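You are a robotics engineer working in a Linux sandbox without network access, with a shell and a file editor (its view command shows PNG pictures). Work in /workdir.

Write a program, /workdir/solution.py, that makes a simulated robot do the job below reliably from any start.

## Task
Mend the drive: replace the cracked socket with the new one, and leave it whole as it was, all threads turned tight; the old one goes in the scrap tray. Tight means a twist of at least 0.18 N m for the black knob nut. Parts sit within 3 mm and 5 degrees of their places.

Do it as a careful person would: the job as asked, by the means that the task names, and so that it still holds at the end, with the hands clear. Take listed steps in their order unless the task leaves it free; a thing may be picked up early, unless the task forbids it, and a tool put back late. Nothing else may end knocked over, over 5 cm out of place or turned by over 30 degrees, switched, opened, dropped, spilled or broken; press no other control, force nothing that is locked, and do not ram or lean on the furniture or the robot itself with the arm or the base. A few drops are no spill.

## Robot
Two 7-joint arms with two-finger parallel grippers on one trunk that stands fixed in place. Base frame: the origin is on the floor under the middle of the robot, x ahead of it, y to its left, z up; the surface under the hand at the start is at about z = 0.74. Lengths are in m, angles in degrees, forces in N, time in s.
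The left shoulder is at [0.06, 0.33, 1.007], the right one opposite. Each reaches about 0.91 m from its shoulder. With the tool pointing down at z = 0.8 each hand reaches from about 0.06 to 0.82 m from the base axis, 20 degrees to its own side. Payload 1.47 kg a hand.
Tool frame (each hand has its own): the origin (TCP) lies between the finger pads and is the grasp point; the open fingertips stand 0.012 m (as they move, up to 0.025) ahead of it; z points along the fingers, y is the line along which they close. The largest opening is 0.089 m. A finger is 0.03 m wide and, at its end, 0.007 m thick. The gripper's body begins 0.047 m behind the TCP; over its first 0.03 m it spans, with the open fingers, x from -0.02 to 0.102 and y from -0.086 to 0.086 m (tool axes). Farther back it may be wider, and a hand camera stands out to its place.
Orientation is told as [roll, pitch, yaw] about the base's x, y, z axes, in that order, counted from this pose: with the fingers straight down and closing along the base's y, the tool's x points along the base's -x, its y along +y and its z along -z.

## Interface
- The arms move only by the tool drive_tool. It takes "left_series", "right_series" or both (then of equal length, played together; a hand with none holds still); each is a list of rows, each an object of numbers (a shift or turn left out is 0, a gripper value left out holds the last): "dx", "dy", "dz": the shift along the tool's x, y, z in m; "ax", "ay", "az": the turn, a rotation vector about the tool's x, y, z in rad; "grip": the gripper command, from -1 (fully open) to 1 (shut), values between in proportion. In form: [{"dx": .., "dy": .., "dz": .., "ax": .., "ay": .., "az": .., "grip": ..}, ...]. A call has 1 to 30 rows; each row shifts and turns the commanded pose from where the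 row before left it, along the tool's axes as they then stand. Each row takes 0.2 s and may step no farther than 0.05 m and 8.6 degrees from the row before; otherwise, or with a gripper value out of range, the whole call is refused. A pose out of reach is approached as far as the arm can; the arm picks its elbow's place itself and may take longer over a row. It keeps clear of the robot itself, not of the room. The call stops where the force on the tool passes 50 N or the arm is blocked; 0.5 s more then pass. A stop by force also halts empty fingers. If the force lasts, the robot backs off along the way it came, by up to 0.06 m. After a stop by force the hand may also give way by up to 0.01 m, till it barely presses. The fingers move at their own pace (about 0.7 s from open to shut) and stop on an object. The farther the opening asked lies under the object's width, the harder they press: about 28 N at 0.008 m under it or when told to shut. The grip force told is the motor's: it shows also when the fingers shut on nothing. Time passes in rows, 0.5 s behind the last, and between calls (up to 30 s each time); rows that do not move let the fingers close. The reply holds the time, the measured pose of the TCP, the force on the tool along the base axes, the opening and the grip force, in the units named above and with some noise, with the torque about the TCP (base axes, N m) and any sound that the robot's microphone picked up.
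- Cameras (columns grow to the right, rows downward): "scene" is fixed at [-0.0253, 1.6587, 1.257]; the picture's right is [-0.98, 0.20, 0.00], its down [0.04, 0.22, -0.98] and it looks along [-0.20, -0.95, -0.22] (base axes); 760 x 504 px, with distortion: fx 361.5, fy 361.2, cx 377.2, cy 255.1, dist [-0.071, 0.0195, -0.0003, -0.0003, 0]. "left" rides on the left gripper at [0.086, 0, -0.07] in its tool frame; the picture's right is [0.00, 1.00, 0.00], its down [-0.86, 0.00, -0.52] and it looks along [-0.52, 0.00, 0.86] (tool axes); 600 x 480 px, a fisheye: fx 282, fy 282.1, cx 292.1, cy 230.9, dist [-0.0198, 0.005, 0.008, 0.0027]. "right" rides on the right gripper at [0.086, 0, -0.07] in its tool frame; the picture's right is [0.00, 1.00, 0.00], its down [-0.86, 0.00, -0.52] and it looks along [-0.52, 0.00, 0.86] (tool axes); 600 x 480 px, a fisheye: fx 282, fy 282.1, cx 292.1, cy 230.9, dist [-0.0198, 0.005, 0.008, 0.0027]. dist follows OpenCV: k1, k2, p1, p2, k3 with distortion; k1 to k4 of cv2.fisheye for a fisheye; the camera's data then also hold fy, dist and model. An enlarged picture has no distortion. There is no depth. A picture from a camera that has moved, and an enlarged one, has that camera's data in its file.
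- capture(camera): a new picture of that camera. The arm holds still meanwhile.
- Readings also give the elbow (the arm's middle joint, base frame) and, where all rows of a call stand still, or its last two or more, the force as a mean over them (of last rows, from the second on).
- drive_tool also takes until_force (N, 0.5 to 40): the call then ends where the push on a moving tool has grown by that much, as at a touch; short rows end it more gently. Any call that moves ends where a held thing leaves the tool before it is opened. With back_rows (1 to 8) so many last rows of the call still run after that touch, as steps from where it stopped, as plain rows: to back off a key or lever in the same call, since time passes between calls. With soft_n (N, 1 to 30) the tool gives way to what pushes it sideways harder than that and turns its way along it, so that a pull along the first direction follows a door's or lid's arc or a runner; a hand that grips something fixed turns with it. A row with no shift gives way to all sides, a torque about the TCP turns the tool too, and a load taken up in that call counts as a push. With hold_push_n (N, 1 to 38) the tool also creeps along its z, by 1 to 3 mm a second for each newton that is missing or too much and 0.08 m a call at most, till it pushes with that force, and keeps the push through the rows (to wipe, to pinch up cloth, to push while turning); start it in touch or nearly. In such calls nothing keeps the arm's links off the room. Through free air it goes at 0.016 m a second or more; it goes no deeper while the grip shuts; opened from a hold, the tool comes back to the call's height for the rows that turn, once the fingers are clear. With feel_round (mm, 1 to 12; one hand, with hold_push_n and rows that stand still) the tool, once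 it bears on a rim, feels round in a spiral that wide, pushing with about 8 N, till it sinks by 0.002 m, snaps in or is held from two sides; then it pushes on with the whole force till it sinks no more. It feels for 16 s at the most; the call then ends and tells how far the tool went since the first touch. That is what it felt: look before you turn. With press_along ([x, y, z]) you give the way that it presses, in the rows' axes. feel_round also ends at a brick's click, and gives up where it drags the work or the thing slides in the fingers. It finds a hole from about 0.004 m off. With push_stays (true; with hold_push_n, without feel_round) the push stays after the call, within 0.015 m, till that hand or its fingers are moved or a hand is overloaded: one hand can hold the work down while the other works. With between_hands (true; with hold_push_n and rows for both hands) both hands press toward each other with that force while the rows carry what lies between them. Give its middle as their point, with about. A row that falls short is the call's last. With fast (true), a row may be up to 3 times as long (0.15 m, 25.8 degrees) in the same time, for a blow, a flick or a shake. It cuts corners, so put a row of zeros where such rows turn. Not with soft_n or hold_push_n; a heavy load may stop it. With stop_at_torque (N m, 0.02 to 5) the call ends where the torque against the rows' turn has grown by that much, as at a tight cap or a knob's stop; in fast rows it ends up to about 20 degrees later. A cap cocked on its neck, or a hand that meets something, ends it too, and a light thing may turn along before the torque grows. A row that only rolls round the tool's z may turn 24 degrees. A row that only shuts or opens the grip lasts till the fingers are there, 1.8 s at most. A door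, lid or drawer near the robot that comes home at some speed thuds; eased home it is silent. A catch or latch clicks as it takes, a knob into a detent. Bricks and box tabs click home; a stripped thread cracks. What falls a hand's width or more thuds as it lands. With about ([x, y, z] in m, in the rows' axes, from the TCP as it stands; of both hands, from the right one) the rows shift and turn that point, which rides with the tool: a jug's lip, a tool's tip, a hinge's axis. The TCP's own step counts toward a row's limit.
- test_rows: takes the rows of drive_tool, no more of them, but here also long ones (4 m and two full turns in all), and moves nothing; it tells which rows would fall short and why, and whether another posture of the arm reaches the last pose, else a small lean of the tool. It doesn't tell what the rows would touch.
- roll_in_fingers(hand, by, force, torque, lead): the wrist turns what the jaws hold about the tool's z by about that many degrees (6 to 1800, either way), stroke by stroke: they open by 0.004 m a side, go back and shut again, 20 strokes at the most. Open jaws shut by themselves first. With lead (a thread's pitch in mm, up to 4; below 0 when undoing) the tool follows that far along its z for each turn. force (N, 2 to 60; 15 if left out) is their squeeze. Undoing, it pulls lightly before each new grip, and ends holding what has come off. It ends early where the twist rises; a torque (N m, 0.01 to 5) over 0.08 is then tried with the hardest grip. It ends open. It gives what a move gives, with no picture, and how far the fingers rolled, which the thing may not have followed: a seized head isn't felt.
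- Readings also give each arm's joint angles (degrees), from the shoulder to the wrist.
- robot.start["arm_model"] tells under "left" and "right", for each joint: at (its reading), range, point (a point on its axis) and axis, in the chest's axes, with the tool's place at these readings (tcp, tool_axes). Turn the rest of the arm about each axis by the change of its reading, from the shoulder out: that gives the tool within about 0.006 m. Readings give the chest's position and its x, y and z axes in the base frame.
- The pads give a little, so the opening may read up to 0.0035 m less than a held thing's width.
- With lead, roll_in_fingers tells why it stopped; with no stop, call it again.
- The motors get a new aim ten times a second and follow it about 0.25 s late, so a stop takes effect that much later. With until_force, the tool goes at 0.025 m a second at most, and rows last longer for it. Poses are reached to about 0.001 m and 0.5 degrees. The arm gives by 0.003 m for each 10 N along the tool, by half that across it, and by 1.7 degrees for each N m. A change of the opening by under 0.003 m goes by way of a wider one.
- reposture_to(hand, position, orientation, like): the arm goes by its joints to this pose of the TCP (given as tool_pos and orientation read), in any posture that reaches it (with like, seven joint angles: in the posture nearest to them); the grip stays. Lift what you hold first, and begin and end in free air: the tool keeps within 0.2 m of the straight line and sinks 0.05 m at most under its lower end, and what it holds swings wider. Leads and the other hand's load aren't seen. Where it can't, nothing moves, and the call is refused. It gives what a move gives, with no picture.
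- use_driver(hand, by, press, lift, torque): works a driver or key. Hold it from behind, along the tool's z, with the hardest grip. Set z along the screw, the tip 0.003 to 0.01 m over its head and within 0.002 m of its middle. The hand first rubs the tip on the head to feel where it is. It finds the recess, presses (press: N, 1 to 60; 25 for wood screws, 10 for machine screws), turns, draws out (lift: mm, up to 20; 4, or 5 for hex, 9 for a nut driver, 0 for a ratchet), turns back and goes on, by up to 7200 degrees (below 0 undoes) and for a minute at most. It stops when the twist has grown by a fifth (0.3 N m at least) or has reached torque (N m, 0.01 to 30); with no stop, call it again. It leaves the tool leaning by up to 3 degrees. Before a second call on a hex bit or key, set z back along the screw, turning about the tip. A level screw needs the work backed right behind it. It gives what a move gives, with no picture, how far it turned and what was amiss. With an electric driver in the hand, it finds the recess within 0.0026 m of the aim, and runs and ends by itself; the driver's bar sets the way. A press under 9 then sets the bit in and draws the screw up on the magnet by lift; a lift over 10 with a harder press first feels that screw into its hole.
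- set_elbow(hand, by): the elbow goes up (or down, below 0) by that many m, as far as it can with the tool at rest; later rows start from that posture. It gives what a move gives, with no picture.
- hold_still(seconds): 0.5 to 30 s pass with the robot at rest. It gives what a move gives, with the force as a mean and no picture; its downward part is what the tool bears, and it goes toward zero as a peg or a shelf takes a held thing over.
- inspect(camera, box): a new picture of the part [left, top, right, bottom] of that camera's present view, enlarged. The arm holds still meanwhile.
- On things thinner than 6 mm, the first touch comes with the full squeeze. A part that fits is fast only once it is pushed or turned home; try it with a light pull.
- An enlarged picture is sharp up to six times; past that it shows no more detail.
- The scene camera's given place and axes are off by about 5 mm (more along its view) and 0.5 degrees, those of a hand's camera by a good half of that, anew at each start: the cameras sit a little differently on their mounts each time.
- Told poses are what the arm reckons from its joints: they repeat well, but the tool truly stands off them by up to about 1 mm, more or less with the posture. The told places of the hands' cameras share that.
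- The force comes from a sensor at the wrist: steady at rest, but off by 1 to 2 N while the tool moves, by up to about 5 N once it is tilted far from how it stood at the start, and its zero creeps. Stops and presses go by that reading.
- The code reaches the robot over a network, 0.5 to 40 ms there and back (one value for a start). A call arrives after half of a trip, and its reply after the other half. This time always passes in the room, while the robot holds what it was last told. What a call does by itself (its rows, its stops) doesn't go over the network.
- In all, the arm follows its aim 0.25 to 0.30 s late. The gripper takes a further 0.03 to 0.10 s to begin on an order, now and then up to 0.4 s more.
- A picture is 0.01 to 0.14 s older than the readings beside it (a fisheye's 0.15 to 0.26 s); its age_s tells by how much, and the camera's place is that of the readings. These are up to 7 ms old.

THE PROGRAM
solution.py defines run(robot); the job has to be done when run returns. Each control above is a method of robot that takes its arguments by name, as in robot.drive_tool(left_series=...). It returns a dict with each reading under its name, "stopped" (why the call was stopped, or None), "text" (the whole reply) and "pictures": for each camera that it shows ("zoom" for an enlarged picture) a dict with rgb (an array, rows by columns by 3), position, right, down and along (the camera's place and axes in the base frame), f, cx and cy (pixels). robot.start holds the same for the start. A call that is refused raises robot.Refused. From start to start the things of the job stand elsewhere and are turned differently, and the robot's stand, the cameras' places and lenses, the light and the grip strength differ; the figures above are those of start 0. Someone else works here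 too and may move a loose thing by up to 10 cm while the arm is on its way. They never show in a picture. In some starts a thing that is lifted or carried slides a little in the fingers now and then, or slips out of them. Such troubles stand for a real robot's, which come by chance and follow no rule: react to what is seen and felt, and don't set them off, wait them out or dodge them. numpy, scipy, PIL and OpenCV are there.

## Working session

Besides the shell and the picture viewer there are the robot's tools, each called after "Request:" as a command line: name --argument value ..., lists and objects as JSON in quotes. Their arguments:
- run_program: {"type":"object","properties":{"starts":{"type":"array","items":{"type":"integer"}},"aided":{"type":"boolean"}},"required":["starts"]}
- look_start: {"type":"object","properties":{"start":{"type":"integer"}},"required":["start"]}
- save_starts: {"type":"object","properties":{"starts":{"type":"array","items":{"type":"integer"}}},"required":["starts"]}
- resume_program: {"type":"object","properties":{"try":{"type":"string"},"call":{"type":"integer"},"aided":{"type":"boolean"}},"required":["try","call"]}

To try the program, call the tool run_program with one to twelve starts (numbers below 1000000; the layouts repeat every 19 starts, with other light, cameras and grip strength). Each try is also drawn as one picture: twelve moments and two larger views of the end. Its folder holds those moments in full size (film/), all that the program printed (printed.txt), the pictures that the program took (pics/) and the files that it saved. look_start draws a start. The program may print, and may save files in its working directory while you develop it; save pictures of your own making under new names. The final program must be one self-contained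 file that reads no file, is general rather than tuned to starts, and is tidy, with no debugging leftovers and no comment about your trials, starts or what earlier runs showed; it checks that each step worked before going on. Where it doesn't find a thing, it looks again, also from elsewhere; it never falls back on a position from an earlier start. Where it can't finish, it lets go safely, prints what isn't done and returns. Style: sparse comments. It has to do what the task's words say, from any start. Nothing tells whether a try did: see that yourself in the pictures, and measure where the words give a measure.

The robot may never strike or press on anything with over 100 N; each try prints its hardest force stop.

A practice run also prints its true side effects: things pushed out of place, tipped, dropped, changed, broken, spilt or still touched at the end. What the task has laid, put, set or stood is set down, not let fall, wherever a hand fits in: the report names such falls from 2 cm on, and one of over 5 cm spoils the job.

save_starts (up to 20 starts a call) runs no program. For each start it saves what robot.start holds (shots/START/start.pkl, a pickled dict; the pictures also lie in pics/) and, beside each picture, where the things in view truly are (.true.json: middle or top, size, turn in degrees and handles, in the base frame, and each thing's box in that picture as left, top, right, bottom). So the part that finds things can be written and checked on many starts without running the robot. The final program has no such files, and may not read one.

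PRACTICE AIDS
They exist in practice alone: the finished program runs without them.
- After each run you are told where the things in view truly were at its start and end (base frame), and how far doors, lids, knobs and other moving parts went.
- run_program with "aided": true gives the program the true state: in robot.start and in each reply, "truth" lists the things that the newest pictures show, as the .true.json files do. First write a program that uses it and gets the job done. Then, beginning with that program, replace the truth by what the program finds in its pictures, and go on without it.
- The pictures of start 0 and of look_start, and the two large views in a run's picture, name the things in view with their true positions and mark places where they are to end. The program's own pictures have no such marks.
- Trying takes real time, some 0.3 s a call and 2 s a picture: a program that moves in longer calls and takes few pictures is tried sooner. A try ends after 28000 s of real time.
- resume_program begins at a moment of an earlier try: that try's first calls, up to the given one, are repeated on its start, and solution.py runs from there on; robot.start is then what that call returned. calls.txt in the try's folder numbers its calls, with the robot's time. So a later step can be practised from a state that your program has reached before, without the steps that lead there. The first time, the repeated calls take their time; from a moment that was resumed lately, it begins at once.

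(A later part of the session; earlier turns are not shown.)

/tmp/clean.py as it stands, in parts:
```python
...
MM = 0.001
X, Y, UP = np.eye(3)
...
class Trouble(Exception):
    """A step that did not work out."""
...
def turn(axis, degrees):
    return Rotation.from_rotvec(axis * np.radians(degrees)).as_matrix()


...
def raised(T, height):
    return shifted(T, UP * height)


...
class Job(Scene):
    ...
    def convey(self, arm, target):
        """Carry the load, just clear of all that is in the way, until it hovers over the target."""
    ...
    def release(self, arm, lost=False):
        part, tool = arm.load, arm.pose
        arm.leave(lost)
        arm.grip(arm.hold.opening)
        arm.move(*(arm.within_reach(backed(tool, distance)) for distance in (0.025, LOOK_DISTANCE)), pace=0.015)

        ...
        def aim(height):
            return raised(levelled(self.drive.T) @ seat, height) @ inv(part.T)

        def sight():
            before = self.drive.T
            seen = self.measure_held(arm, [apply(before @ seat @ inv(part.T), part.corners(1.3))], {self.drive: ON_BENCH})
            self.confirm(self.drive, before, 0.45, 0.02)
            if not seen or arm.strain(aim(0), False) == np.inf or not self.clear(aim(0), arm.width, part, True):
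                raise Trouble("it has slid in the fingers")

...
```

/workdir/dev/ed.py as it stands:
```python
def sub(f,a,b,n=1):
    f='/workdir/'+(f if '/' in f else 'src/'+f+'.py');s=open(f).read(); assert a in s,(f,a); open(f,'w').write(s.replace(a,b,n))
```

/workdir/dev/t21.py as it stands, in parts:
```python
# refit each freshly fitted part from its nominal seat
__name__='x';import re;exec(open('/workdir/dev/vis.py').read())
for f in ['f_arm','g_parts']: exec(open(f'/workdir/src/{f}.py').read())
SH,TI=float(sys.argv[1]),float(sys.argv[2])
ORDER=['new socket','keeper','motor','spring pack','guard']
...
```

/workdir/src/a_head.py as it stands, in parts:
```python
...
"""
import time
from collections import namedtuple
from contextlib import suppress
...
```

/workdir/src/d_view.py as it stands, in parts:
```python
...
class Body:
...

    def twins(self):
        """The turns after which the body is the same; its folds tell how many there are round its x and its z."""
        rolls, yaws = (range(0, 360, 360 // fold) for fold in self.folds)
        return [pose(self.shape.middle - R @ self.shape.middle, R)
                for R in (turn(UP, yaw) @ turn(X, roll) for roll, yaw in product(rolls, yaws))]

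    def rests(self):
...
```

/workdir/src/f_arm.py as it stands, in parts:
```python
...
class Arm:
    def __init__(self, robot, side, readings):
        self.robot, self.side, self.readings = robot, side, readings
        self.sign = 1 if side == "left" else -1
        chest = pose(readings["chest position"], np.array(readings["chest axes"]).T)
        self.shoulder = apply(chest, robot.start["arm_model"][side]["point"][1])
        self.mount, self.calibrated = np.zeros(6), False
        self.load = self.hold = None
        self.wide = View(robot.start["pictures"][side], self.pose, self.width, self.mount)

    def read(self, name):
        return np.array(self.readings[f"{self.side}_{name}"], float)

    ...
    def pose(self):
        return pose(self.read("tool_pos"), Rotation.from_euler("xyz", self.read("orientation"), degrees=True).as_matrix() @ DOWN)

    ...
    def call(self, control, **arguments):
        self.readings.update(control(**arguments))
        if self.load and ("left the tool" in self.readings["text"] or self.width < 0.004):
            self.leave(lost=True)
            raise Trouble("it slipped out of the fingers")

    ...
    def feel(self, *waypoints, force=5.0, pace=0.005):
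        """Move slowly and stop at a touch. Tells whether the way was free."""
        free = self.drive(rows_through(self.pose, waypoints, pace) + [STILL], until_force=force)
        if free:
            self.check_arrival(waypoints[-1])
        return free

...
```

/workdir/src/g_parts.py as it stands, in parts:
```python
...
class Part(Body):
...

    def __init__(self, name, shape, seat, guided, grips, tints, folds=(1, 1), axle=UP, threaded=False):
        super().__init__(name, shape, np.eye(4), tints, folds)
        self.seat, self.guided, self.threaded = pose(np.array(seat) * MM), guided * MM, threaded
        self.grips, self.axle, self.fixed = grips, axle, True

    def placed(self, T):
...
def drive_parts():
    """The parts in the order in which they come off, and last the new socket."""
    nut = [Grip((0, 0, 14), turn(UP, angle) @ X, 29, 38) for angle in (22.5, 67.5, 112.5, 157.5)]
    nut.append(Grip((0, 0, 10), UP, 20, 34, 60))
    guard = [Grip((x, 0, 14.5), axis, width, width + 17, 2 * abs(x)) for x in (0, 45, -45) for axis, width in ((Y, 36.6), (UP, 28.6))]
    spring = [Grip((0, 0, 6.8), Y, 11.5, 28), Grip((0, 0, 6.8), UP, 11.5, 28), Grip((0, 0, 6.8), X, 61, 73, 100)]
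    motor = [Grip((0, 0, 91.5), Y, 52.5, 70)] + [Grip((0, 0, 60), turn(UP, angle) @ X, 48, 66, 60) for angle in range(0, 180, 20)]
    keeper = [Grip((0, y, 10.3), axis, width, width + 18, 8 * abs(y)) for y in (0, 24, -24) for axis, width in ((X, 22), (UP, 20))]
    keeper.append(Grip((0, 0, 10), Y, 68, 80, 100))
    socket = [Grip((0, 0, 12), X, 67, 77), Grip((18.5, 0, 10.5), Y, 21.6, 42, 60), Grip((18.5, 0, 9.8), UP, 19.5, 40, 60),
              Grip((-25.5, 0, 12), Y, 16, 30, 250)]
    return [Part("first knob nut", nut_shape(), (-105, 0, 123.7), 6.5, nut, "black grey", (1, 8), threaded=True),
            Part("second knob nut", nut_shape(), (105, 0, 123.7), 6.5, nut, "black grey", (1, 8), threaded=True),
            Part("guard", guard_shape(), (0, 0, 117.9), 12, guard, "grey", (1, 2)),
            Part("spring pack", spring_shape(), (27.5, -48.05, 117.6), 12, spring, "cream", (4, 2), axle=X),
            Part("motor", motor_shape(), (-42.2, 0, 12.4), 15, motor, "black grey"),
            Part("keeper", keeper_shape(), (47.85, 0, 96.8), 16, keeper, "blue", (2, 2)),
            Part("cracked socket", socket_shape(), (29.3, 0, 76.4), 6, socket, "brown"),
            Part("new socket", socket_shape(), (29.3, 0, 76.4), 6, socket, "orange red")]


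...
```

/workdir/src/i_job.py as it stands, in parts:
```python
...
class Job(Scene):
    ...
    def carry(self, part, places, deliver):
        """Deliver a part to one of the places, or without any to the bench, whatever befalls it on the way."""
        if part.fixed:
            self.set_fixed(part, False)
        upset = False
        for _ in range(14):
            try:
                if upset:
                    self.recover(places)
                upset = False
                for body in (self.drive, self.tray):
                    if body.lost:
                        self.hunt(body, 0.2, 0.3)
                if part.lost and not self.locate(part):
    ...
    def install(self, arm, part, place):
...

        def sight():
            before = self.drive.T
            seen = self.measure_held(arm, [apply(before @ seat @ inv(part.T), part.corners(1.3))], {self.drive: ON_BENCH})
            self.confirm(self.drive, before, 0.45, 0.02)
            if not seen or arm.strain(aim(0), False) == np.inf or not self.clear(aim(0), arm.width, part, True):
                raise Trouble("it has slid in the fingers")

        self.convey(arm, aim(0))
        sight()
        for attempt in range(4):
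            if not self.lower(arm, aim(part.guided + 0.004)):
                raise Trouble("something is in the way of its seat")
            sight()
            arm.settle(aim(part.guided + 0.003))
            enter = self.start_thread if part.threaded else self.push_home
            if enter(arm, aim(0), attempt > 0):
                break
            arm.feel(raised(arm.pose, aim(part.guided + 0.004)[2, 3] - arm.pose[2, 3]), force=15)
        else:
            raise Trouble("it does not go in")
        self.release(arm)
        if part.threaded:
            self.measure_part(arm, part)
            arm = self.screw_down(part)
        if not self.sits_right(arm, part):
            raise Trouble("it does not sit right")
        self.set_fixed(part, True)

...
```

```bash
cd /workdir && cat src/e_find*; cat dev/lg.sh dev/dg.py dev/cl.sh
```

```text
# ---------------------------------------------------------------- finding things

def twists(*ranges):
    """A grid of twists. Each range is (axis 0 to 5, half its width, step), in millimetres or degrees."""
    steps = [np.arange(-round(half / step), round(half / step) + 1) * step for _, half, step in ranges]
    grid = np.zeros((np.prod([len(values) for values in steps]), 6))
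    grid[:, [axis for axis, *_ in ranges]] = list(product(*steps))
    return grid * spread(1, 1)


def sweep(views, body, others, grid, blur, pivot=None):
    """Move the body by that twist of the grid which lays its outline best on the edges in the pictures."""
    pivot = apply(body.T, body.shape.middle) if pivot is None else pivot
    turns = Rotation.from_rotvec(grid[:, 3:]).as_matrix()
    turned, origins = turns @ body.T[:3, :3], turns @ (body.T[:3, 3] - pivot) + pivot + grid[:, :3]
    scores = np.zeros(len(grid))
    for view in views:
        points, tangents = view.outline(body, [body, *others])
        if len(points) < 5:
            continue
        some = slice(None, None, 1 + len(points) // 200)
        parent = view.tool if body.held else np.eye(4)
        places = apply(parent, points[some] @ turned.transpose(0, 2, 1) + origins[:, None])
        pixels, along, weights = view.strokes(places, tangents[some] @ (parent[:3, :3] @ turned).transpose(0, 2, 1))
        grain = sample(cv2.GaussianBlur(view.grain, (0, 0), max(0.5, blur * view.scale(places))), pixels)
        scores += (weights * agreement(grain, along[..., 0], along[..., 1])).sum(1) * some.step
    poses = [pose(origins[k], turned[k]) for k in np.argsort(1e-6 * np.linalg.norm(grid, axis=1) - scores)[:40]]
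    body.T = poses[0]
    return poses


def layer(views, tint, xs, ys, z, bodies=()):
    """How much each cell of a level grid has the tint in every view that shows it; nan if none does."""
    cells = np.stack([*np.meshgrid(xs, ys, indexing="ij"), np.full((len(xs), len(ys)), z)], -1).reshape(-1, 3)
    values = np.full(len(cells), np.nan, np.float32)
    for view in views:
        shown = view.shows(cells, bodies)
        values[shown] = np.fmin(values[shown], sample(view.tints[tint], view.project(cells[shown])))
    return values.reshape(len(xs), len(ys))


def top_and_rim(shape, cell):
    """Points on the upper faces of a shape, and points on the ground just round it."""
    steps = np.arange(-shape.radius - 0.02, shape.radius + 0.02, cell)
    xy = np.stack(np.meshgrid(steps, steps), -1).reshape(-1, 2) + shape.middle[:2]
    tops, drawn = np.full(len(xy), -1.0), np.zeros(len(xy), bool)
    for solid in shape.solids:
        rising = solid.normals[:, 2] > 0.01
        z = ((solid.offsets - xy @ solid.normals[:, :2].T)[:, rising] / solid.normals[rising, 2]).min(1)
        higher = (solid.distance(np.c_[xy, z]) < 1e-6) & (z > tops)
        tops[higher], drawn[higher] = z[higher], solid.drawn
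    away = cv2.distanceTransform((tops < 0).astype(np.uint8).reshape(len(steps), -1), cv2.DIST_L2, 3).ravel() * cell
    top, rim = np.c_[xy, tops][drawn], level(xy[(away > 0.008) & (away < 0.019)], 0)
    shuffle = np.random.default_rng(0).permutation
    return shuffle(top)[:60], shuffle(rim)[:40]


def likely_poses(views, body, others, centre, radius):
    """The upright poses near centre at which the body's colour fills its outline and stops there, best first."""
    cell = float(np.clip(body.shape.radius / 16, 0.002, 0.006))
    pad, half = int((1.5 * body.shape.radius + 0.03) / cell), int(radius / cell)
    xs, ys = centre[:2, None] + np.arange(-half - pad, half + pad + 1) * cell

    @lru_cache(None)
    def tinted(height):
        return np.nan_to_num(layer(views, body.tints[0], xs, ys, BENCH + height, others), nan=0.3)

    def mean_under(points):
        corners = np.round(points[:, :2] / cell).astype(int) + pad
        return sum(tinted(round(z / 0.008) * 0.008)[i:i + 2 * half + 1, j:j + 2 * half + 1]
                   for (i, j), z in zip(corners, points[:, 2])) / len(points)

    top, rim = top_and_rim(body.shape, cell)
    peaks, chosen = [], []
    for yaw in np.arange(0, 360 / body.folds[1], 7.5):
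        scores = mean_under(top @ turn(UP, yaw).T) - 0.6 * mean_under(rim @ turn(UP, yaw).T)
        for i, j in zip(*np.nonzero((scores > 0.25) & (scores >= cv2.dilate(scores, np.ones((9, 9)))))):
            peaks.append((float(scores[i, j]), flat(xs[pad + i], ys[pad + j], BENCH, yaw)))
    for score, T in sorted(peaks, key=lambda peak: -peak[0])[:600]:
        if len(chosen) < 8 and all(distance > 0.5 * body.shape.radius or angle > 20
                                   for distance, angle in (apart(T, U) for _, U in chosen)):
            chosen.append((score, T))
    return chosen


def find(views, body, others, centre, radius, least):
    """Search for a body that stands upright on the bench near centre. Moves it there and tells if it was found."""
    size = body.shape.radius / MM
    step = max(1.5, size / 45)
    grid = twists((0, 4 * step, step), (1, 4 * step, step), (5, 9, float(np.degrees(step / size))))
    before, results = body.T, []
    for colour, T in likely_poses(views, body, others, centre, radius):
        body.T = T
        sweep(views, body, others, grid, step / 2)
        fit(views, {body: spread((5, 5, 1.5), (0.3, 0.3, 8))}, others, (2 * step, step, 1.0))
        if body.match >= least:
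            results.append((body.match + 0.5 * colour, body.match, body.T))
    _, body.match, body.T = max(results, key=lambda result: result[0], default=(0, 0.0, before))
    return bool(results)


class Evidence:
    """A view laid out on a level plane: where its colours speak for a body being there, and how its edges run."""

    def __init__(self, view, body, others, bench, centre, radius):
        self.eye, self.centre, self.blur = view.camera[:3, 3], centre, None
        self.cell = max(radius / 220, MM / view.scale(centre))
        self.half = int(radius / self.cell)
        steps = np.arange(-self.half, self.half + 1) * self.cell
        plane = centre + np.dstack([*np.meshgrid(steps, steps), np.zeros((len(steps), len(steps)))])
        pixels = view.project(plane)
        labels, heights = self.backdrop(view, others, bench, plane.reshape(-1, 3))
        shown, odds = view.covers(pixels).ravel() & (heights < self.eye[2] - 0.08), -np.inf
        for tinted in (sample(view.tints[tint], pixels).ravel() for tint in body.tints):
            # A colour counts for little over something that has much of it anyway.
            usual = np.bincount(labels, tinted * shown) / (np.bincount(labels, shown) + 1e-6)
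            usual = np.where(labels == 0, 0.8, np.clip(usual, 0.2, 0.8)[labels])
            odds = np.maximum(odds, tinted * np.log(0.8 / usual) + (1 - tinted) * np.log(0.2 / (1 - usual)))
        tone = cv2.GaussianBlur(view.tone, (0, 0), 0.4 * self.cell / MM * view.scale(centre))
        maps = np.c_[grain_of(sample(tone, pixels)).reshape(-1, 2), odds] * shown[:, None]
        self.maps = np.c_[maps, heights].reshape(len(steps), len(steps), 4).astype(np.float32)

    def backdrop(self, view, others, bench, points):
        """What each ray meets (0 something unknown, 1 the bare bench, then each solid), and at what height."""
        rays = points - self.eye
        nearest = (BENCH - self.eye[2]) / rays[:, 2]
        labels = bench.bare[bench.cells(self.eye + rays * nearest[:, None])].astype(int)
        for shape, T in [(view.hand, view.tool)] + [(body.shape, body.T) for body in others]:
            eye, local = apply(inv(T), self.eye), apply(inv(T), points)
            for label, solid in enumerate(shape.solids, labels.max() + 2):
                reach = solid.entry(eye, local)
                labels[reach < nearest], nearest = label, np.minimum(nearest, reach)
        return labels, self.eye[2] + rays[:, 2] * nearest

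    def read(self, points, blur):
        """Grain and odds at these points; nothing where they are hidden."""
        if blur != self.blur:
            sigma = max(0.6, blur / self.cell)
            blurred = cv2.GaussianBlur(self.maps, (0, 0), sigma)[..., :3] * np.float32([sigma, sigma, 1]) ** 0.5
            self.blur, self.blurred = blur, np.dstack([blurred, self.maps[..., 3]])
        rays, offset = points - np.float32(self.eye), np.float32((self.eye - self.centre) / self.cell)
        spots = offset[:2] + self.half - offset[2] * rays[..., :2] / np.minimum(rays[..., 2:], -0.01)
        values = sample(self.blurred, spots)
        return values[..., :3] * (points[..., 2:] + np.float32(1.5 * blur) > values[..., 3:])


class Search:
    """Looks for a body in any attitude, by breeding poses until they fit several views."""

    def __init__(self, views, body, others, bench, centre, radius):
        self.views, self.body, self.others, self.shape = views, body, others, body.shape
        self.random, self.coarse = np.random.default_rng(0), max(0.002, body.shape.radius / 12)
        self.pivot = self.shape.filling.mean(0)
        self.hull = self.shape.corners[ConvexHull(self.shape.corners).vertices] - self.pivot
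        span = 1.3 * radius + 1.5 * self.shape.radius + 0.02
        self.evidence = [Evidence(view, body, others, bench, centre, span) for view in views]
        self.ranked = self.breed(*self.first_guesses(self.seeds(bench, centre, radius)))

    def seeds(self, bench, centre, radius):
        """Places, on the bench or on things, that have the body's colour in the views."""
        spots = centre + self.random.uniform(-radius, radius, (200000, 3))
        cells = bench.cells(spots)
        spots[:, 2] = self.random.uniform(BENCH + 0.005, bench.skyline(self.others)[cells] + self.shape.radius / 3)
        spots = spots[(bench.heights[cells] == 0) & (bench.edge[cells] > 0) & (abs(spots[:, 2] - centre[2]) < radius)]
        spots = np.vstack([centre, spots])
        odds = sum(np.maximum(0, view.read(spots, self.coarse / 2)[:, 2]) for view in self.evidence)
        odds -= 2 * np.linalg.norm(spots - centre, axis=1)
        seeds = []
        for _ in range(40):
            seeds.append(spots[odds.argmax()])
            odds[np.linalg.norm(spots - seeds[-1], axis=1) < 2.5 * self.coarse] = -np.inf
        return np.array(seeds)

    def first_guesses(self, seeds):
        turns = [turn(UP, yaw) @ rest for rest in self.body.rests() for yaw in range(0, 360, 5)]
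        turns = np.tile([*turns, *Rotation.random(600, self.random).as_matrix()], (len(seeds), 1, 1))
        anchors = self.random.choice(self.shape.filling - self.pivot, len(turns))
        anchors *= self.random.choice([0, 0.7, 1], (len(turns), 1))
        return turns, seeds.repeat(len(turns) // len(seeds), 0) - (turns @ anchors[..., None])[..., 0]

    def rate(self, turns, places, blur, count):
        """How well these poses of the pivot fit the views, by the colour inside and by so many edge samples."""
        shape, some = self.shape, np.linspace(0, len(self.shape.points) - 1, count).astype(int)
        places[:, 2] = np.maximum(places[:, 2], BENCH - 0.002 - (turns[:, 2] @ self.hull.T).min(1))
        points = shape.points[some] - self.pivot
        inside, edges, tangents = ((vectors @ turns.transpose(0, 2, 1) + origins).astype(np.float32) for vectors, origins in
                                   ((shape.filling - self.pivot, places[:, None]), (points, places[:, None]), (shape.tangents[some], 0)))
        scores = 0
        for view in self.evidence:
            eyes, rays = ((view.eye - places)[:, None] @ turns)[:, 0], edges - np.float32(view.eye)
            first, second = (eyes @ side[some].T > (points * side[some]).sum(1) for side in (shape.first, shape.second))
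            shown = np.where(shape.crease[some], first | second, first != second)
            x, y = (tangents[..., k] - rays[..., k] * tangents[..., 2] / np.minimum(rays[..., 2], -0.01) for k in (0, 1))
            fits = agreement(view.read(edges, blur), x, y) / np.maximum(x * x + y * y, 0.7)
            scores += view.read(inside, blur)[..., 2].mean(1) + 5 * (fits * shown).sum(1) / (shown.sum(1) + 0.1 * count)
        return scores / len(self.evidence)

    def afloat(self, T):
        lowest = apply(T, self.shape.corners)[:, 2].min() - BENCH
        return min([lowest] + [gap(self.shape, T, other.shape, other.T) for other in self.others])

    def breed(self, turns, places):
        """Improve the best unlike poses on ever sharper pictures. Gives (score, pose) pairs, best first."""
        levers = np.sqrt(self.shape.filling.var(0).sum() - self.shape.filling.var(0))
        scores = np.concatenate([self.rate(turns[k:k + 3000], places[k:k + 3000], self.coarse, 100)
                                 for k in range(0, len(turns), 3000)])
        for blur, keep in zip(np.geomspace(self.coarse, 0.6 * MM, 6), (200, 120, 60, 30, 16, 10)):
            best, brood = [], min(3000 // keep, 100)
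            for _ in range(keep):
                best.append(scores.argmax())
                near = np.linalg.norm(places - places[best[-1]], axis=1) < 2 * blur + 0.002
                scores[near & ((turns * turns[best[-1]]).sum((1, 2)) > 2.85)] -= 1
            turns, places = turns[best], places[best]
            for step in (2.5, 2, 1.5, 1, 0.7, 0.5):
                chance = self.random.random((keep * brood, 6))
                kicks = self.random.normal(0, step * blur, chance.shape) * (chance < 0.5) / [1, 1, 1, *levers]
                kicks[:, 3:] += self.random.uniform(-np.pi, np.pi, (len(kicks), 3)) * (chance[:, 3:] > 0.94)
                kicks[::brood] = 0
                turns = turns.repeat(brood, 0) @ Rotation.from_rotvec(kicks[:, 3:]).as_matrix()
                places = places.repeat(brood, 0) + kicks[:, :3]
                scores = self.rate(turns, places, blur, 200)
                best = scores.reshape(keep, brood).argmax(1) + brood * np.arange(keep)
                turns, places, scores = turns[best], places[best], scores[best]
            poses = [pose(place - R @ self.pivot, R) for R, place in zip(turns, places)]
            if keep <= 60:
                scores -= [np.clip(80 * (self.afloat(T) - 0.001 - blur), 0, 0.6) for T in poses]
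        return [(scores[k], poses[k]) for k in np.argsort(-scores)]

    def spots(self):
        """Where the body may be, best first."""
        places = [apply(T, self.pivot) for _, T in self.ranked]
        return [place for k, place in enumerate(places)
                if all(np.linalg.norm(place - better) > self.shape.radius for better in places[:k])]

    def settle(self):
        """Put the body at that one of the best poses whose edges fit best. Tells whether they fit well."""
        body, results = self.body, []
        for score, body.T in self.ranked[:5]:
            fit(self.views, {body: spread(3, 5)}, self.others, (2.5, 1.5))
            T, matches = body.T, []
            for view in self.views:
                fit([view], {body: spread(1, 1)}, self.others, (1.5, 1))
                matches.append(body.match)
                body.T = T
            results.append((np.mean(sorted(matches)[1:]), score, T))
        body.match, score, body.T = max(results, key=lambda result: result[0] + 0.3 * result[1] + 0.04 * result[2][2, 2])
        return body.match > 0.5 and score > 0.9
# usage: lg.sh run from to width (compact log)
sed -n "${2:-1},${3:-9999}p" /workdir/runs/$1/log.txt | sed -E "s/\[ +/[/g; s/ +/ /g; s/ \]/]/g; s/ q\[[^]]*\]//; s/([0-9]{3}\.[0-9])[0-9]/\1/g; s/'until_force': /uf/; s/'stop_at_torque': /st/; s/drive l //; s/stopped in row ([0-9]+) \([a-z]+ hand\):/row \1/; s/ z\[[^]]*\]//g; s/; the commanded.*//" | sed -E "${NOM:+s/ M\[[^]]*\]//}" | cut -c1-${4:-260}
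# digest of runs: dg.py 014
import sys,glob,re
for d in sorted(glob.glob('/workdir/runs/%s*'%sys.argv[1]),key=lambda s:int(s.split('start')[-1].split('_')[0])):
    try: L=open(d+'/log.txt').read().split('\n')
    except OSError: continue
    print('==',d.split('/')[-1],L[-2]);ctx=''
    for i,l in enumerate(L):
        if l.startswith('> '): ctx=l[2:].split('(real')[0]
        if l.startswith(('PRINT','TRUE MOVED','REFUSED','NOTE','Traceback')) or 'left the tool' in l or 'thud' in l or 'crack' in l.split('heard')[-1] and 'heard' in l:
            l=re.sub(r' +',' ',re.sub(r' [oFMq]\[[^]]*\]','',l));print('  %d [%s] %s'%(i+1,re.sub(' +',' ',ctx).strip(),l[:int(sys.argv[2]) if sys.argv[2:] else 170]))
sed -E "s/\[ +/[/g; s/ +/ /g; s/ \]/]/g; s/ q\[[^]]*\]//; s/'until_force': /uf/; s/drive ([lr]) /\1 /; s/stopped in row ([0-9]+) \([a-z]+ hand\):/row \1/; s/ M\[[^]]*\]//; s/ z\[[^]]*\]//g; s/([0-9]{3}\.[0-9])[0-9]/\1/g" | cut -c1-${1:-230}
```

```bash
cd /workdir && cp -r src old/src_v6 && grep -h "KEYS" runs/027*/log.txt | cut -c1-600; grep -h "picture reply" runs/*/log.txt | sort | uniq -c | head; grep -ho "heard[^']*" runs/02[4-7]*/log.txt | cut -c1-60 | sort | uniq -c | sort -rn | head -20
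```

```text
KEYS ['stopped', 'text', 't', 'left_tool_pos', 'left_orientation', 'left_wrist_force', 'left_moment', 'left_grip_width', 'left_grip_force', 'left_joint angles', 'left_elbow', 'right_tool_pos', 'right_orientation', 'right_wrist_force', 'right_moment', 'right_grip_width', 'right_grip_force', 'right_joint angles', 'right_elbow', "left joints allow a turn about the tool's z of", 'chest position', 'chest axes', 'heard', 'truth', 'pictures'] pop
KEYS ['stopped', 'text', 't', 'left_tool_pos', 'left_orientation', 'left_wrist_force', 'left_moment', 'left_grip_width', 'left_grip_force', 'left_joint angles', 'left_elbow', 'right_tool_pos', 'right_orientation', 'right_wrist_force', 'right_moment', 'right_grip_width', 'right_grip_force', 'right_joint angles', 'right_elbow', "left joints allow a turn about the tool's z of", 'chest position', 'chest axes', 'heard', 'truth', 'pictures'] pop
     21 heard: pop
     14 heard: snap
     11 heard: thud
      4 heard
```

```bash
cd /workdir && grep -h "heard" runs/*/log.txt | grep -v KEYS | sed -E 's/.*heard/heard/' | cut -c1-60 | sort | uniq -c | sort -rn | head -20
python3 - <<'E'
exec(open('/workdir/dev/ed.py').read())
sub('f_arm','''        self.load = self.hold = None
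''','''        self.load, self.hold, self.snapped = None, None, False
''')
sub('f_arm','''        self.readings.update(control(**arguments))
        if self.load and ("left the tool" in self.readings["text"] or self.width < 0.004):
''','''        reply = control(**arguments)
        self.readings.update(reply)
        for sound in re.findall("snap|pop", str(reply.get("heard"))):
            self.snapped = sound == "snap"
        if self.load and ("left the tool" in reply["text"] or self.width < 0.004):
''')
sub('a_head','import time\n','import re\nimport time\n')
sub('d_view','''    def twins(self):
        """The turns after which the body is the same; its folds tell how many there are round its x and its z."""
        rolls, yaws = (range(0, 360, 360 // fold) for fold in self.folds)
        return [pose(self.shape.middle - R @ self.shape.middle, R)
                for R in (turn(UP, yaw) @ turn(X, roll) for roll, yaw in product(rolls, yaws))]
''','''    def twin(self, roll, yaw=0):
        R = turn(UP, yaw) @ turn(X, roll)
        return pose(self.shape.middle - R @ self.shape.middle, R)

    def twins(self):
        """The turns after which the body looks the same; its folds tell how many there are round its x and its z."""
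        return [self.twin(*angles) for angles in product(*(range(0, 360, 360 // fold) for fold in self.folds))]
''')
sub('g_parts','''axle=UP, threaded=False):
        super().__init__(name, shape, np.eye(4), tints, folds)
        self.seat, self.guided, self.threaded = pose(np.array(seat) * MM), guided * MM, threaded
        self.grips, self.axle, self.fixed = grips, axle, True
''','''axle=UP, threaded=False, snaps=False):
        super().__init__(name, shape, np.eye(4), tints, folds)
        self.seat, self.guided, self.grips, self.axle = pose(np.array(seat) * MM), guided * MM, grips, axle
        self.threaded, self.snaps, self.fixed = threaded, snaps, True
''')
sub('g_parts','"cream", (4, 2), axle=X)','"cream", (4, 2), axle=X, snaps=True)')
sub('i_job','''        self.convey(arm, aim(0))
        sight()
        for attempt in range(4):
''','''        self.convey(arm, aim(0))
        sight()
        enter, silent, arm.snapped = self.start_thread if part.threaded else self.push_home, 0, False
        for attempt in range(5):
''')
sub('i_job','''            enter = self.start_thread if part.threaded else self.push_home
            if enter(arm, aim(0), attempt > 0):
                break
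            arm.feel(raised(arm.pose, aim(part.guided + 0.004)[2, 3] - arm.pose[2, 3]), force=15)
        else:
            raise Trouble("it does not go in")
        self.release(arm)
''','''            deep = enter(arm, aim(0), attempt > 0)
            if deep and (arm.snapped or not part.snaps):
                break
            arm.feel(raised(arm.pose, aim(part.guided + 0.004)[2, 3] - arm.pose[2, 3]), force=15)
            silent += deep
            if silent == 2:
                part.T = part.T @ part.twin(90)  # its sides look alike, but only one of them snaps in
                raise Trouble("it does not snap in with this side up")
        else:
            raise Trouble("it does not go in")
        self.release(arm)
        if part.snaps and not arm.snapped:
            raise Trouble("it has popped out again")
''')
sub('i_job','for _ in range(14):','for _ in range(18):')
E
grep -n "pop\|snap" runs/014*/log.txt | cut -c1-250 | head -40
```

```text
     63 heard: pop
     54 heard: thud
     30 heard: snap
      2 heard: thud, thud
      1 heard: thud stops so far: 1
      1 heard: snap stops so far: 1
      1 heard: snap stopped in row 9 (left hand): the force on the t
runs/014_start1/log.txt:151:   c120 drive l t280 n6 {'until_force': 15} p[490.2 243.6 907.6] o[-0.2 -0.1 47.4] F[-0.1  0.5  0.1] M[-0.08 -0.02  0.  ] w11.2 q[  13   -2   -2  129    0   52 -121]  heard: pop
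runs/014_start1/log.txt:354:   c261 drive l t502 n11 {'until_force': 8} p[489.7 243.4 886. ] o[-0.3 -0.1 49.2] F[0.  0.5 1.1] M[-0.03 -0.02 -0.02] w11.2 q[   8    0    3  131    0   48 -120] stopped in row 11 (left hand): TOUCH heard: snap
runs/014_start1/log.txt:356:   c263 drive l t505 n1  p[489.6 243.4 885.9] o[-0.3 -0.1 49.2] F[0.28 0.29 0.39] M[-0.03  0.05 -0.01] w28.0 q[   8    0    3  131    0   48 -120]  heard: pop
runs/014_start11/log.txt:212:   c169 drive l t410 n1  p[630.5  40.3 885. ] o[  0.    0.  114.5] F[ 1.45  0.28 -0.35] M[0.07 0.   0.06] w11.2 q[ 26  38   2  77  -1  65 -38]  heard: pop
runs/014_start11/log.txt:417:   c312 drive l t632 n11 {'until_force': 8} p[631.4  39.5 884.7] o[  0.3  -0.3 115.3] F[0.4 0.3 0.7] M[-0.08  0.05 -0.04] w11.2 q[ 20  39  10  76  -7  66 -34] stopped in row 11 (left hand): TOUCH heard: snap
runs/014_start12/log.txt:153:   c122 drive l t277 n6 {'until_force': 15} p[498.8 133.6 907.5] o[-0.1  0.1 58.1] F[ 0.4  0.  -0.3] M[0.01 0.07 0.  ] w11.2 q[ 19   6   5 120   0  54 -98]  heard: pop
runs/014_start2/log.txt:157:   c124 drive l t286 n6 {'until_force': 15} p[563.6 115.8 906.3] o[ 0.   0.1 98.4] F[-0.3 -0.2  0.1] M[ 0.01 -0.04  0.  ] w11.3 q[ 20  18   3 104  -1  58 -58]  heard: pop
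runs/014_start2/log.txt:361:   c262 drive l t504 n11 {'until_force': 8} p[563.9 115.4 884.6] o[ 0.3  0.4 97.9] F[ 0.1 -0.8  1.1] M[ 0.18 -0.12  0.01] w11.3 q[ 17  20   6 106  -2  55 -58] stopped in row 10 (left hand): TOUCH heard: snap
runs/014_start3/log.txt:158:   c127 drive l t287 n6 {'until_force': 15} p[472.8 117.3 907.1] o[-0.3 -0.1 80.1] F[ 0.3 -0.1 -0.3] M[0.02 0.05 0.  ] w11.3 q[ 19   3   8 124  -1  53 -72]  heard: pop
runs/014_start4/log.txt:157:   c126 drive l t290 n6 {'until_force': 15} p[510.1 143.  906.4] o[ 0.  0. 94.] F[ 0.4 -0.2 -0.1] M[0.03 0.06 0.02] w11.1 q[ 15   7   8 119  -1  54 -63]  heard: pop
runs/014_start5/log.txt:156:   c125 drive l t288 n6 {'until_force': 15} p[528.1 -14.1 906.8] o[-0.1  0.  89.1] F[ 0.1  0.3 -0.2] M[-0.04  0.02  0.  ] w11.3 q[ 34  24   2  95  -1  61 -54]  heard: pop
runs/014_start6/log.txt:186:   c150 drive l t386 n1  p[622.4  69.  883.5] o[ 0.   0.1 90.3] F[ 0.33 -0.22  0.05] M[ 0.04 -0.08  0.03] w11.3 q[ 22  33   3  85  -2  62 -64]  heard: pop
runs/014_start6/log.txt:426:   c322 drive l t664 n11 {'until_force': 8} p[622.8  68.3 885. ] o[-0.5 -0.3 90.5] F[-3.4  1.3  6.1] M[ 0.17  0.   -0.02] w11.3 q[ 23  33   3  85  -2  62 -63]  heard: snap
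runs/014_start7/log.txt:155:   c124 drive l t279 n6 {'until_force': 15} p[529.4 201.3 906.4] o[   0.     0.1 -151.7] F[-0.2 -0.3 -0.4] M[ 0.04 -0.01  0.  ] w11.2 q[ 14   7   1 119   0  54  44]  heard: pop
runs/014_start7/log.txt:405:   c297 drive l t566 n11 {'until_force': 8} p[530.7 202.2 884.5] o[-0.1 -0.1 27.9] F[-0.4 -0.2  0.9] M[ 0.07 -0.09  0.  ] w11.2 q[  11    9    4  120   -1   50 -136] stopped in row 11 (left hand): TOUCH heard: snap
runs/014_start8/log.txt:155:   c122 drive l t275 n6 {'until_force': 15} p[608.  189.3 907.8] o[  0.2   0.  139. ] F[ 0.3  0.1 -0.2] M[0.   0.04 0.01] w11.2 q[ 13  21   1  99   0  60 -26]  heard: pop
runs/014_start8/log.txt:353:   c260 drive l t482 n11 {'until_force': 8} p[608.  189.1 884.8] o[ -0.3   0.5 140.5] F[0.5 0.4 0.3] M[ 0.07  0.05 -0.06] w11.2 q[ 14  22   0 102   0  55 -25] stopped in row 11 (left hand): TOUCH heard: snap
runs/014_start8/log.txt:355:   c262 drive l t485 n1  p[608.  189.2 884.7] o[ -0.4   0.5 140.5] F[-0.11  0.15  0.1 ] M[-0.01 -0.05  0.01] w28.0 q[ 14  22   0 102   0  55 -25]  heard: pop
runs/014_start9/log.txt:201:   c153 drive l t316 n6 {'until_force': 15} p[549.3 235.9 906.5] o[ 0.   0.2 68. ] F[ 0.6  0.3 -0.6] M[-0.06  0.08  0.01] w11.2 q[   7    9    4  116    0   55 -101]  heard: pop
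runs/014_start9/log.txt:404:   c292 drive l t540 n11 {'until_force': 8} p[549.8 236.4 885.1] o[ 0.2  0.3 68.5] F[-0.5  1.1  7.2] M[0.12 0.03 0.04] w11.2 q[  2  11   9 118  -2  52 -99]  heard: snap
```

```bash
cd /workdir && for r in 014_start1 014_start8; do n=$(grep -n "heard: snap" runs/$r/log.txt | cut -d: -f1); sed -n "$((n-2)),$((n+6))p" runs/$r/log.txt | bash dev/cl.sh 250; done; for d in runs/01[5-9]* runs/02[0-4]*; do echo $d $(grep -o "heard: \(snap\|pop\)" $d/log.txt 2>/dev/null| cut -c8-); done
```

```text
 c260 l t499 n2 p[488.5 242.8 901.2] o[-0.2 0. 49.3] F[-0.2 0.5 0.2] w11.2 
> push_home left (real 585)
 c261 l t502 n11 {uf8} p[489.7 243.4 886.] o[-0.3 -0.1 49.2] F[0. 0.5 1.1] w11.2 row 11 TOUCH heard: snap
 c262 l t504 n10 {uf12} p[489.7 243.4 886.] o[-0.3 -0.1 49.2] F[0.1 0.6 1.] w11.2 row 8 TOUCH 
 c263 l t505 n1 p[489.6 243.4 885.9] o[-0.3 -0.1 49.2] F[0.28 0.29 0.39] w28.0 heard: pop
 c264 l t507 n6 p[489.8 243.1 955.9] o[-0.3 -0.1 49.2] F[-0.1 0.4 0.4] w28.0 
 fit [54] dull m0.87 [542.7 231.1 739.9] y-132.0 t0.3 d[-0.41 -0.59 0.01 0.01 0.03 -0.27] | spring pack m0.81 [488.9 243.4 857.3] y-131.6 t0.3 d[-0.22 -0.34 -0.19 -0.01 -0. 0.2] | 
 true {[0.538, 0.235, 0.805] y-132.0 t0} {[0.489, 0.243, 0.864] y-131.0 t0}
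> carry guard (real 599)
 c259 l t479 n2 p[608.5 188.8 899.7] o[0.1 1.1 140.6] F[0.4 0.2 -0.4] w11.2 
> push_home left (real 564)
 c260 l t482 n11 {uf8} p[608. 189.1 884.8] o[-0.3 0.5 140.5] F[0.5 0.4 0.3] w11.2 row 11 TOUCH heard: snap
 c261 l t484 n10 {uf12} p[608. 189.1 884.8] o[-0.4 0.5 140.5] F[0.5 0.2 0.4] w11.2 row 9 TOUCH 
 c262 l t485 n1 p[608. 189.2 884.7] o[-0.4 0.5 140.5] F[-0.11 0.15 0.1] w28.0 heard: pop
 c263 l t487 n7 p[608.1 188.7 954.6] o[-0.4 0.5 140.5] F[-0.1 0.4 -0.3] w28.0 
 fit [53] dull m0.83 [620.2 243.1 739.6] y-41.3 t0.5 d[0.22 -0.41 -0.22 -0.01 -0.05 0.09] | spring pack m0.78 [608.2 188.7 857.3] y-40.9 t0.4 d[0.16 -0.23 0.09 0.05 0.05 0.49] | 
 true {[0.615, 0.238, 0.805] y-41.0 t0} {[0.608, 0.188, 0.864] y-40.0 t0}
> carry guard (real 577)
runs/015_start8
runs/016_start19
runs/016_start30
runs/017_start20 pop
runs/017_start21
runs/017_start22 pop
runs/017_start23 pop
runs/017_start24 pop
runs/017_start25 pop
runs/017_start26
runs/017_start27 pop
runs/017_start28 pop
runs/017_start29 pop
runs/017_start31
runs/017_start49
runs/018_start100 pop snap
runs/018_start101 pop snap
runs/018_start102 pop snap
runs/018_start103 pop snap
runs/018_start104 pop snap
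runs/018_start106 pop snap
runs/019_start120 pop
runs/019_start121 pop
runs/019_start122 pop
runs/019_start123 pop
runs/019_start124 pop snap
runs/019_start126 pop
runs/020_start5
runs/021_start2
runs/021_start8
runs/022_start120 pop snap
runs/022_start121 pop snap
runs/022_start122 pop
runs/022_start123 pop
runs/022_start124 pop snap
runs/022_start126 pop
runs/023_start2
runs/024_start121 pop
runs/024_start122 pop
runs/024_start123 pop snap
runs/024_start124 pop snap
runs/024_start125 pop snap
runs/024_start127 pop
```

```bash
cd /workdir && python3 dev/dg.py 024 190 | sed -n 1,200p | awk '/start121/,/start122/'; python3 dev/dg.py 024 190 | awk '/start123/,/start124/'
```

```text
== 024_start121 END real 1937
  98 [park left] NOTE forced drop first knob nut row 9 from z42 D [-182. -45. 42.]
  99 [park left] PRINT first knob nut: it slipped out of the fingers
  122 [recover] NOTE located True first knob nut [748.79 227.76 761.32] y4.2 t178.8 m0.71 {[0.749, 0.228, 0.75] y104.0 t180 z[0.74, 0.76]} {[0.484, 0.123, 0.873] y-152.0 t0 z[0.863, 0.883]} loc013
  198 [park left]  c177 drive l t330 n12 p[523.3 38.5 854.4] w38.1 heard: thud
  200 [park left] NOTE forced drop second knob nut row 8 from z81 D [112. 93. 80.]
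  201 [park left] PRINT second knob nut: it slipped out of the fingers
  224 [recover] NOTE located True second knob nut [515.35 51.66 741.3 ] y-21.3 t1.1 m0.54 {[0.749, 0.228, 0.75] y104.0 t180 z[0.74, 0.76]} {[0.516, 0.052, 0.75] y157.0 t0 z[0.74, 0.76]} loc022
  365 [scrap right cracked socket] NOTE forced drop cracked socket row 7 from z37 D [ 64. 176. 36.]
  366 [scrap right cracked socket] PRINT cracked socket: it slipped out of the fingers
  392 [recover] NOTE located True cracked socket [581.33 35.21 751.92] y156.8 t89.5 m0.84 {[0.577, 0.025, 0.751] y159.0 t90 z[0.74, 0.762]} loc055
  475 [install left keeper]  c378 drive l t652 n9 p[568.1 113.5 901.4] w30.8 heard: thud
  477 [install left keeper] NOTE forced drop keeper row 5 from z131 D [ 34. 49. 130.]
  478 [install left keeper] PRINT keeper: it slipped out of the fingers
  501 [recover] NOTE located True keeper [621.71 98.54 751.72] y-130.7 t90.0 m0.97 {[0.615, 0.092, 0.751] y-138.0 t90 z[0.74, 0.762]} loc075
  651 [install left spring pack] NOTE forced drop spring pack row 3 from z76 D [ -2. -145. 76.]
  652 [install left spring pack] PRINT spring pack: it slipped out of the fingers
  675 [recover] NOTE located True spring pack [478.68 395.6 741.47] y-161.1 t1.7 m0.80 {[0.478, 0.396, 0.747] y-161.0 t90 z[0.74, 0.754]} loc107
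  889 [park left] NOTE located True first knob nut [655.88 38. 756.53] y164.7 t89.7 m0.85 {[0.663, 0.045, 0.755] y135.0 t90 z[0.736, 0.774]} {[0.483, 0.124, 0.873] y-164.0 t0 z[0.863, 0.883]} loc138
  937 [park left] NOTE located True first knob nut [651.11 38.27 741.47] y157.7 t0.4 m0.80 {[0.651, 0.039, 0.75] y-161.0 t0 z[0.74, 0.76]} {[0.483, 0.124, 0.873] y-164.0 t0 z[0.863, 0.883]} loc148
  1027 [screw_down first knob nut] PRINT The drive is mended.
== 024_start122 END real 1852
== 024_start123 END real 3386
  286 [park left] NOTE forced drop keeper row 2 from z130 D [ 44. 60. 131.]
  287 [park left] PRINT keeper: it slipped out of the fingers
  310 [recover] NOTE located True keeper [745.33 183.35 752.73] y-86.3 t89.0 m0.92 {[0.745, 0.194, 0.751] y93.0 t90 z[0.74, 0.762]} loc038
  357 [install left new socket] NOTE forced drop new socket row 9 from z94 D [186. 33. 93.]
  358 [install left new socket] PRINT new socket: it slipped out of the fingers
  381 [recover] NOTE located True new socket [561.99 25.64 768.45] y-145.8 t4.0 m0.83 {[0.562, 0.026, 0.778] y-145.0 t4 z[0.764, 0.792]} loc052
  442 [park left] TRUE MOVED drive motor [ 471. 525. 804. -143. 0.] [ 461. 516. 805. -144. 12.]
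  447 [pick left keeper lean 0 w22] TRUE MOVED drive motor [ 461. 516. 805. -144. 12.] [ 471. 517. 804. -128. 0.]
  569 [install left guard]  c415 drive l t730 n7 p[518.4 286.3 922.1] w45.2 heard: thud
  571 [install left guard] NOTE forced drop guard row 3 from z148 D [-10. -96. 149.]
  572 [install left guard] PRINT guard: it slipped out of the fingers
  595 [recover] NOTE located True guard [493.28 302.14 740.78] y-113.4 t0.3 m0.76 {[0.493, 0.302, 0.754] y-113.0 t0 z[0.74, 0.769]} loc091
  721 [screw_down second knob nut] PRINT second knob nut: it does not sit right
  730 [pick left second knob nut lean 5 w29] PRINT second knob nut: the drive is not where it was
  874 [install left second knob nut] NOTE forced drop second knob nut row 3 from z159 D [105. -0. 160.]
  875 [install left second knob nut] PRINT second knob nut: it slipped out of the fingers
  896 [recover] NOTE located True second knob nut [564.24 144.29 871.56] y-41.3 t1.5 m0.67 {[0.685, 0.431, 0.75] y160.0 t0 z[0.74, 0.76]} {[0.565, 0.145, 0.879] y-89.0 t0 z[0.869, 0.889]} loc117
  903 [pick left second knob nut lean 5 w29] PRINT second knob nut: the drive is not where it was
  999 [start_thread left] PRINT second knob nut: it does not go in
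  1121 [screw_down second knob nut] PRINT second knob nut: it does not sit right
  1130 [pick left second knob nut lean 0 w29] PRINT second knob nut: the drive is not where it was
  1342 [start_thread left] PRINT second knob nut: it does not go in
  1442 [start_thread left] PRINT second knob nut: it does not go in
  1544 [start_thread left] PRINT second knob nut: it does not go in
  1643 [start_thread left] PRINT second knob nut: it does not go in
  1696 [start_thread left] PRINT second knob nut: it has slid in the fingers
  1796 [start_thread left] PRINT second knob nut: it does not go in
  1896 [start_thread left] PRINT second knob nut: it does not go in
  1897 [start_thread left] PRINT Stopped: the second knob nut could not be moved. Not done: fit the second knob nut; fit the first knob nut.
== 024_start124 END real 1797
```

```bash
cd /workdir && sed -n 412,448p runs/024_start123/log.txt | bash dev/cl.sh 260
```

```text
 fit [58] drive m0.86 [603.6 241.4 740.4] y-112.2 t0.4 d[-0.1 0.02 0.09 -0.02 -0.03 0.02] | new socket m0.85 [592.2 214.6 816.3] y-112.3 t0.2 d[0.11 -0.22 0.01 -0.08 -0.09 -0.14] | 
 true {[0.598, 0.245, 0.805] y-112.0 t0} {[0.593, 0.216, 0.828] y-112.0 t0}
> carry keeper (real 947)
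> pick left keeper lean 30 w68 (real 947)
 c320 l t570 n3 p[592. 215.4 980.1] o[0.1 1.2 158.4] F[-0.5 -0.1 0.1] w76.9 
 c321 repos l t572 n0 p[742.9 237.6 980.1] o[-0.5 -29.8 -86.4] F[0.5 -0.6 0.1] w76.9 
 c322 l t574 n6 p[742.1 237.8 827.5] o[-0.1 -30.4 -86.6] F[-0.1 -0.1 0.2] w76.9 
 c323 l t576 n1 p[742.3 237.9 828.5] o[-0.1 -30.4 -86.7] F[0.17 -0.34 0.1] w79.9 
 fit [59] keeper m0.96 [746.5 183.6 751.8] y-86.4 t89.1 d[1.22 0.25 -0.88 -0.13 -0.35 0.22] | 
 true {[0.745, 0.194, 0.751] y93.0 t90}
 c325 l t580 n16 {uf5.0} p[745.8 202.8 765.9] o[0. -29.9 -86.2] F[0.4 -0.3 0.1] w79.9 
 fit [60] keeper m0.88 [746.5 183.6 752.1] y-86.5 t89.2 d[0. 0.07 0.28 -0.13 -0.1 0.06] | 
 true {[0.745, 0.194, 0.751] y93.0 t90}
 c327 l t581 n2 p[744.8 203.1 767.2] o[0. -29.9 -86.2] F[0.3 -0.3 0.1] w79.9 
 c328 l t582 n1 p[745.7 202.9 767.7] o[0.5 -30. -86.5] F[0.22 -0.33 0.08] w68.0 
 c329 l t584 n5 {uf15} p[744.7 203.1 782.1] o[0.5 -30. -86.5] F[0.3 -0.5 -0.2] w68.0 
 fit [61] keeper m0.85 [-9.72 0.03 22.7] r[0.9 -59.3 -0.6] d[-0.98 0.55 -0.65 0.1 -0.24 0.24] | 
 true {[0.746, 0.194, 0.766] y-15.0 t90}
 held True [-9.72 0.03 22.7] r[0.9 -59.3 -0.6] d[-0.98 0.55 -0.65 0.1 -0.24 0.24]
> park left (real 968)
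 c331 l t587 n6 p[745.1 204.1 998.5] o[0.4 -30.2 -86.3] F[0.4 -0.5 -0.5] w68.0 
 c332 repos l t590 n0 p[633.1 582.4 998.8] o[0.2 29.8 -116.5] F[-1.1 0.6 0.2] w68.0 
 c333 repos l t592 n0 p[632.9 581.9 998.4] o[0.9 59.5 -116.3] F[-1.5 0.6 0.6] w68.0 
 fit [62] keeper m0.98 [-9.97 0.25 23.47] r[0.9 -59. -0.7] d[-0.25 0.22 0.77 0.05 0.37 -0.06] | 
 true {[0.64, 0.597, 0.989] y-117.0 t179}
 held True [-9.97 0.25 23.47] r[0.9 -59. -0.7] d[-0.25 0.22 0.77 0.05 0.37 -0.06]
 c335 l t599 n30 {uf5.0} p[633.7 582.5 859.2] o[0.3 58.8 -116.8] F[-1. 0.9 0.5] w68.0 
 c336 l t604 n20 {uf5.0} p[634.5 583. 768.1] o[0.3 58.8 -116.8] F[-1.1 0.9 0.7] w68.0 
 c337 l t605 n4 {uf3} p[633.2 580.6 762.9] o[1. 59. -116.2] F[-0.7 0.4 1.3] w68.0 
 c338 l t606 n1 p[632.9 580.7 762.9] o[1. 58.9 -116.2] F[-0.96 0.63 1.] w80.4 
TRUE MOVED drive motor [471. 525. 804. -143. 0.] [461. 516. 805. -144. 12.]
 c339 l t608 n6 p[605.8 527.2 798.8] o[1. 58.9 -116.2] F[-0.5 0.8 0.7] w80.4 
 fit [63] keeper m0.86 [638.7 592.9 741.8] y-116.9 t0.2 d[-1.68 -0.8 -0.42 0.01 -0. -0.19] | 
 true {[0.64, 0.596, 0.75] y-117.0 t180}
> pick left keeper lean 0 w22 (real 1005)
TRUE MOVED drive motor [461. 516. 805. -144. 12.] [471. 517. 804. -128. 0.]
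 c341 l t610 n6 p[604.9 527.2 980.4] o[1. 59. -116.2] F[-0.8 0.5 0.6] w80.4 
```

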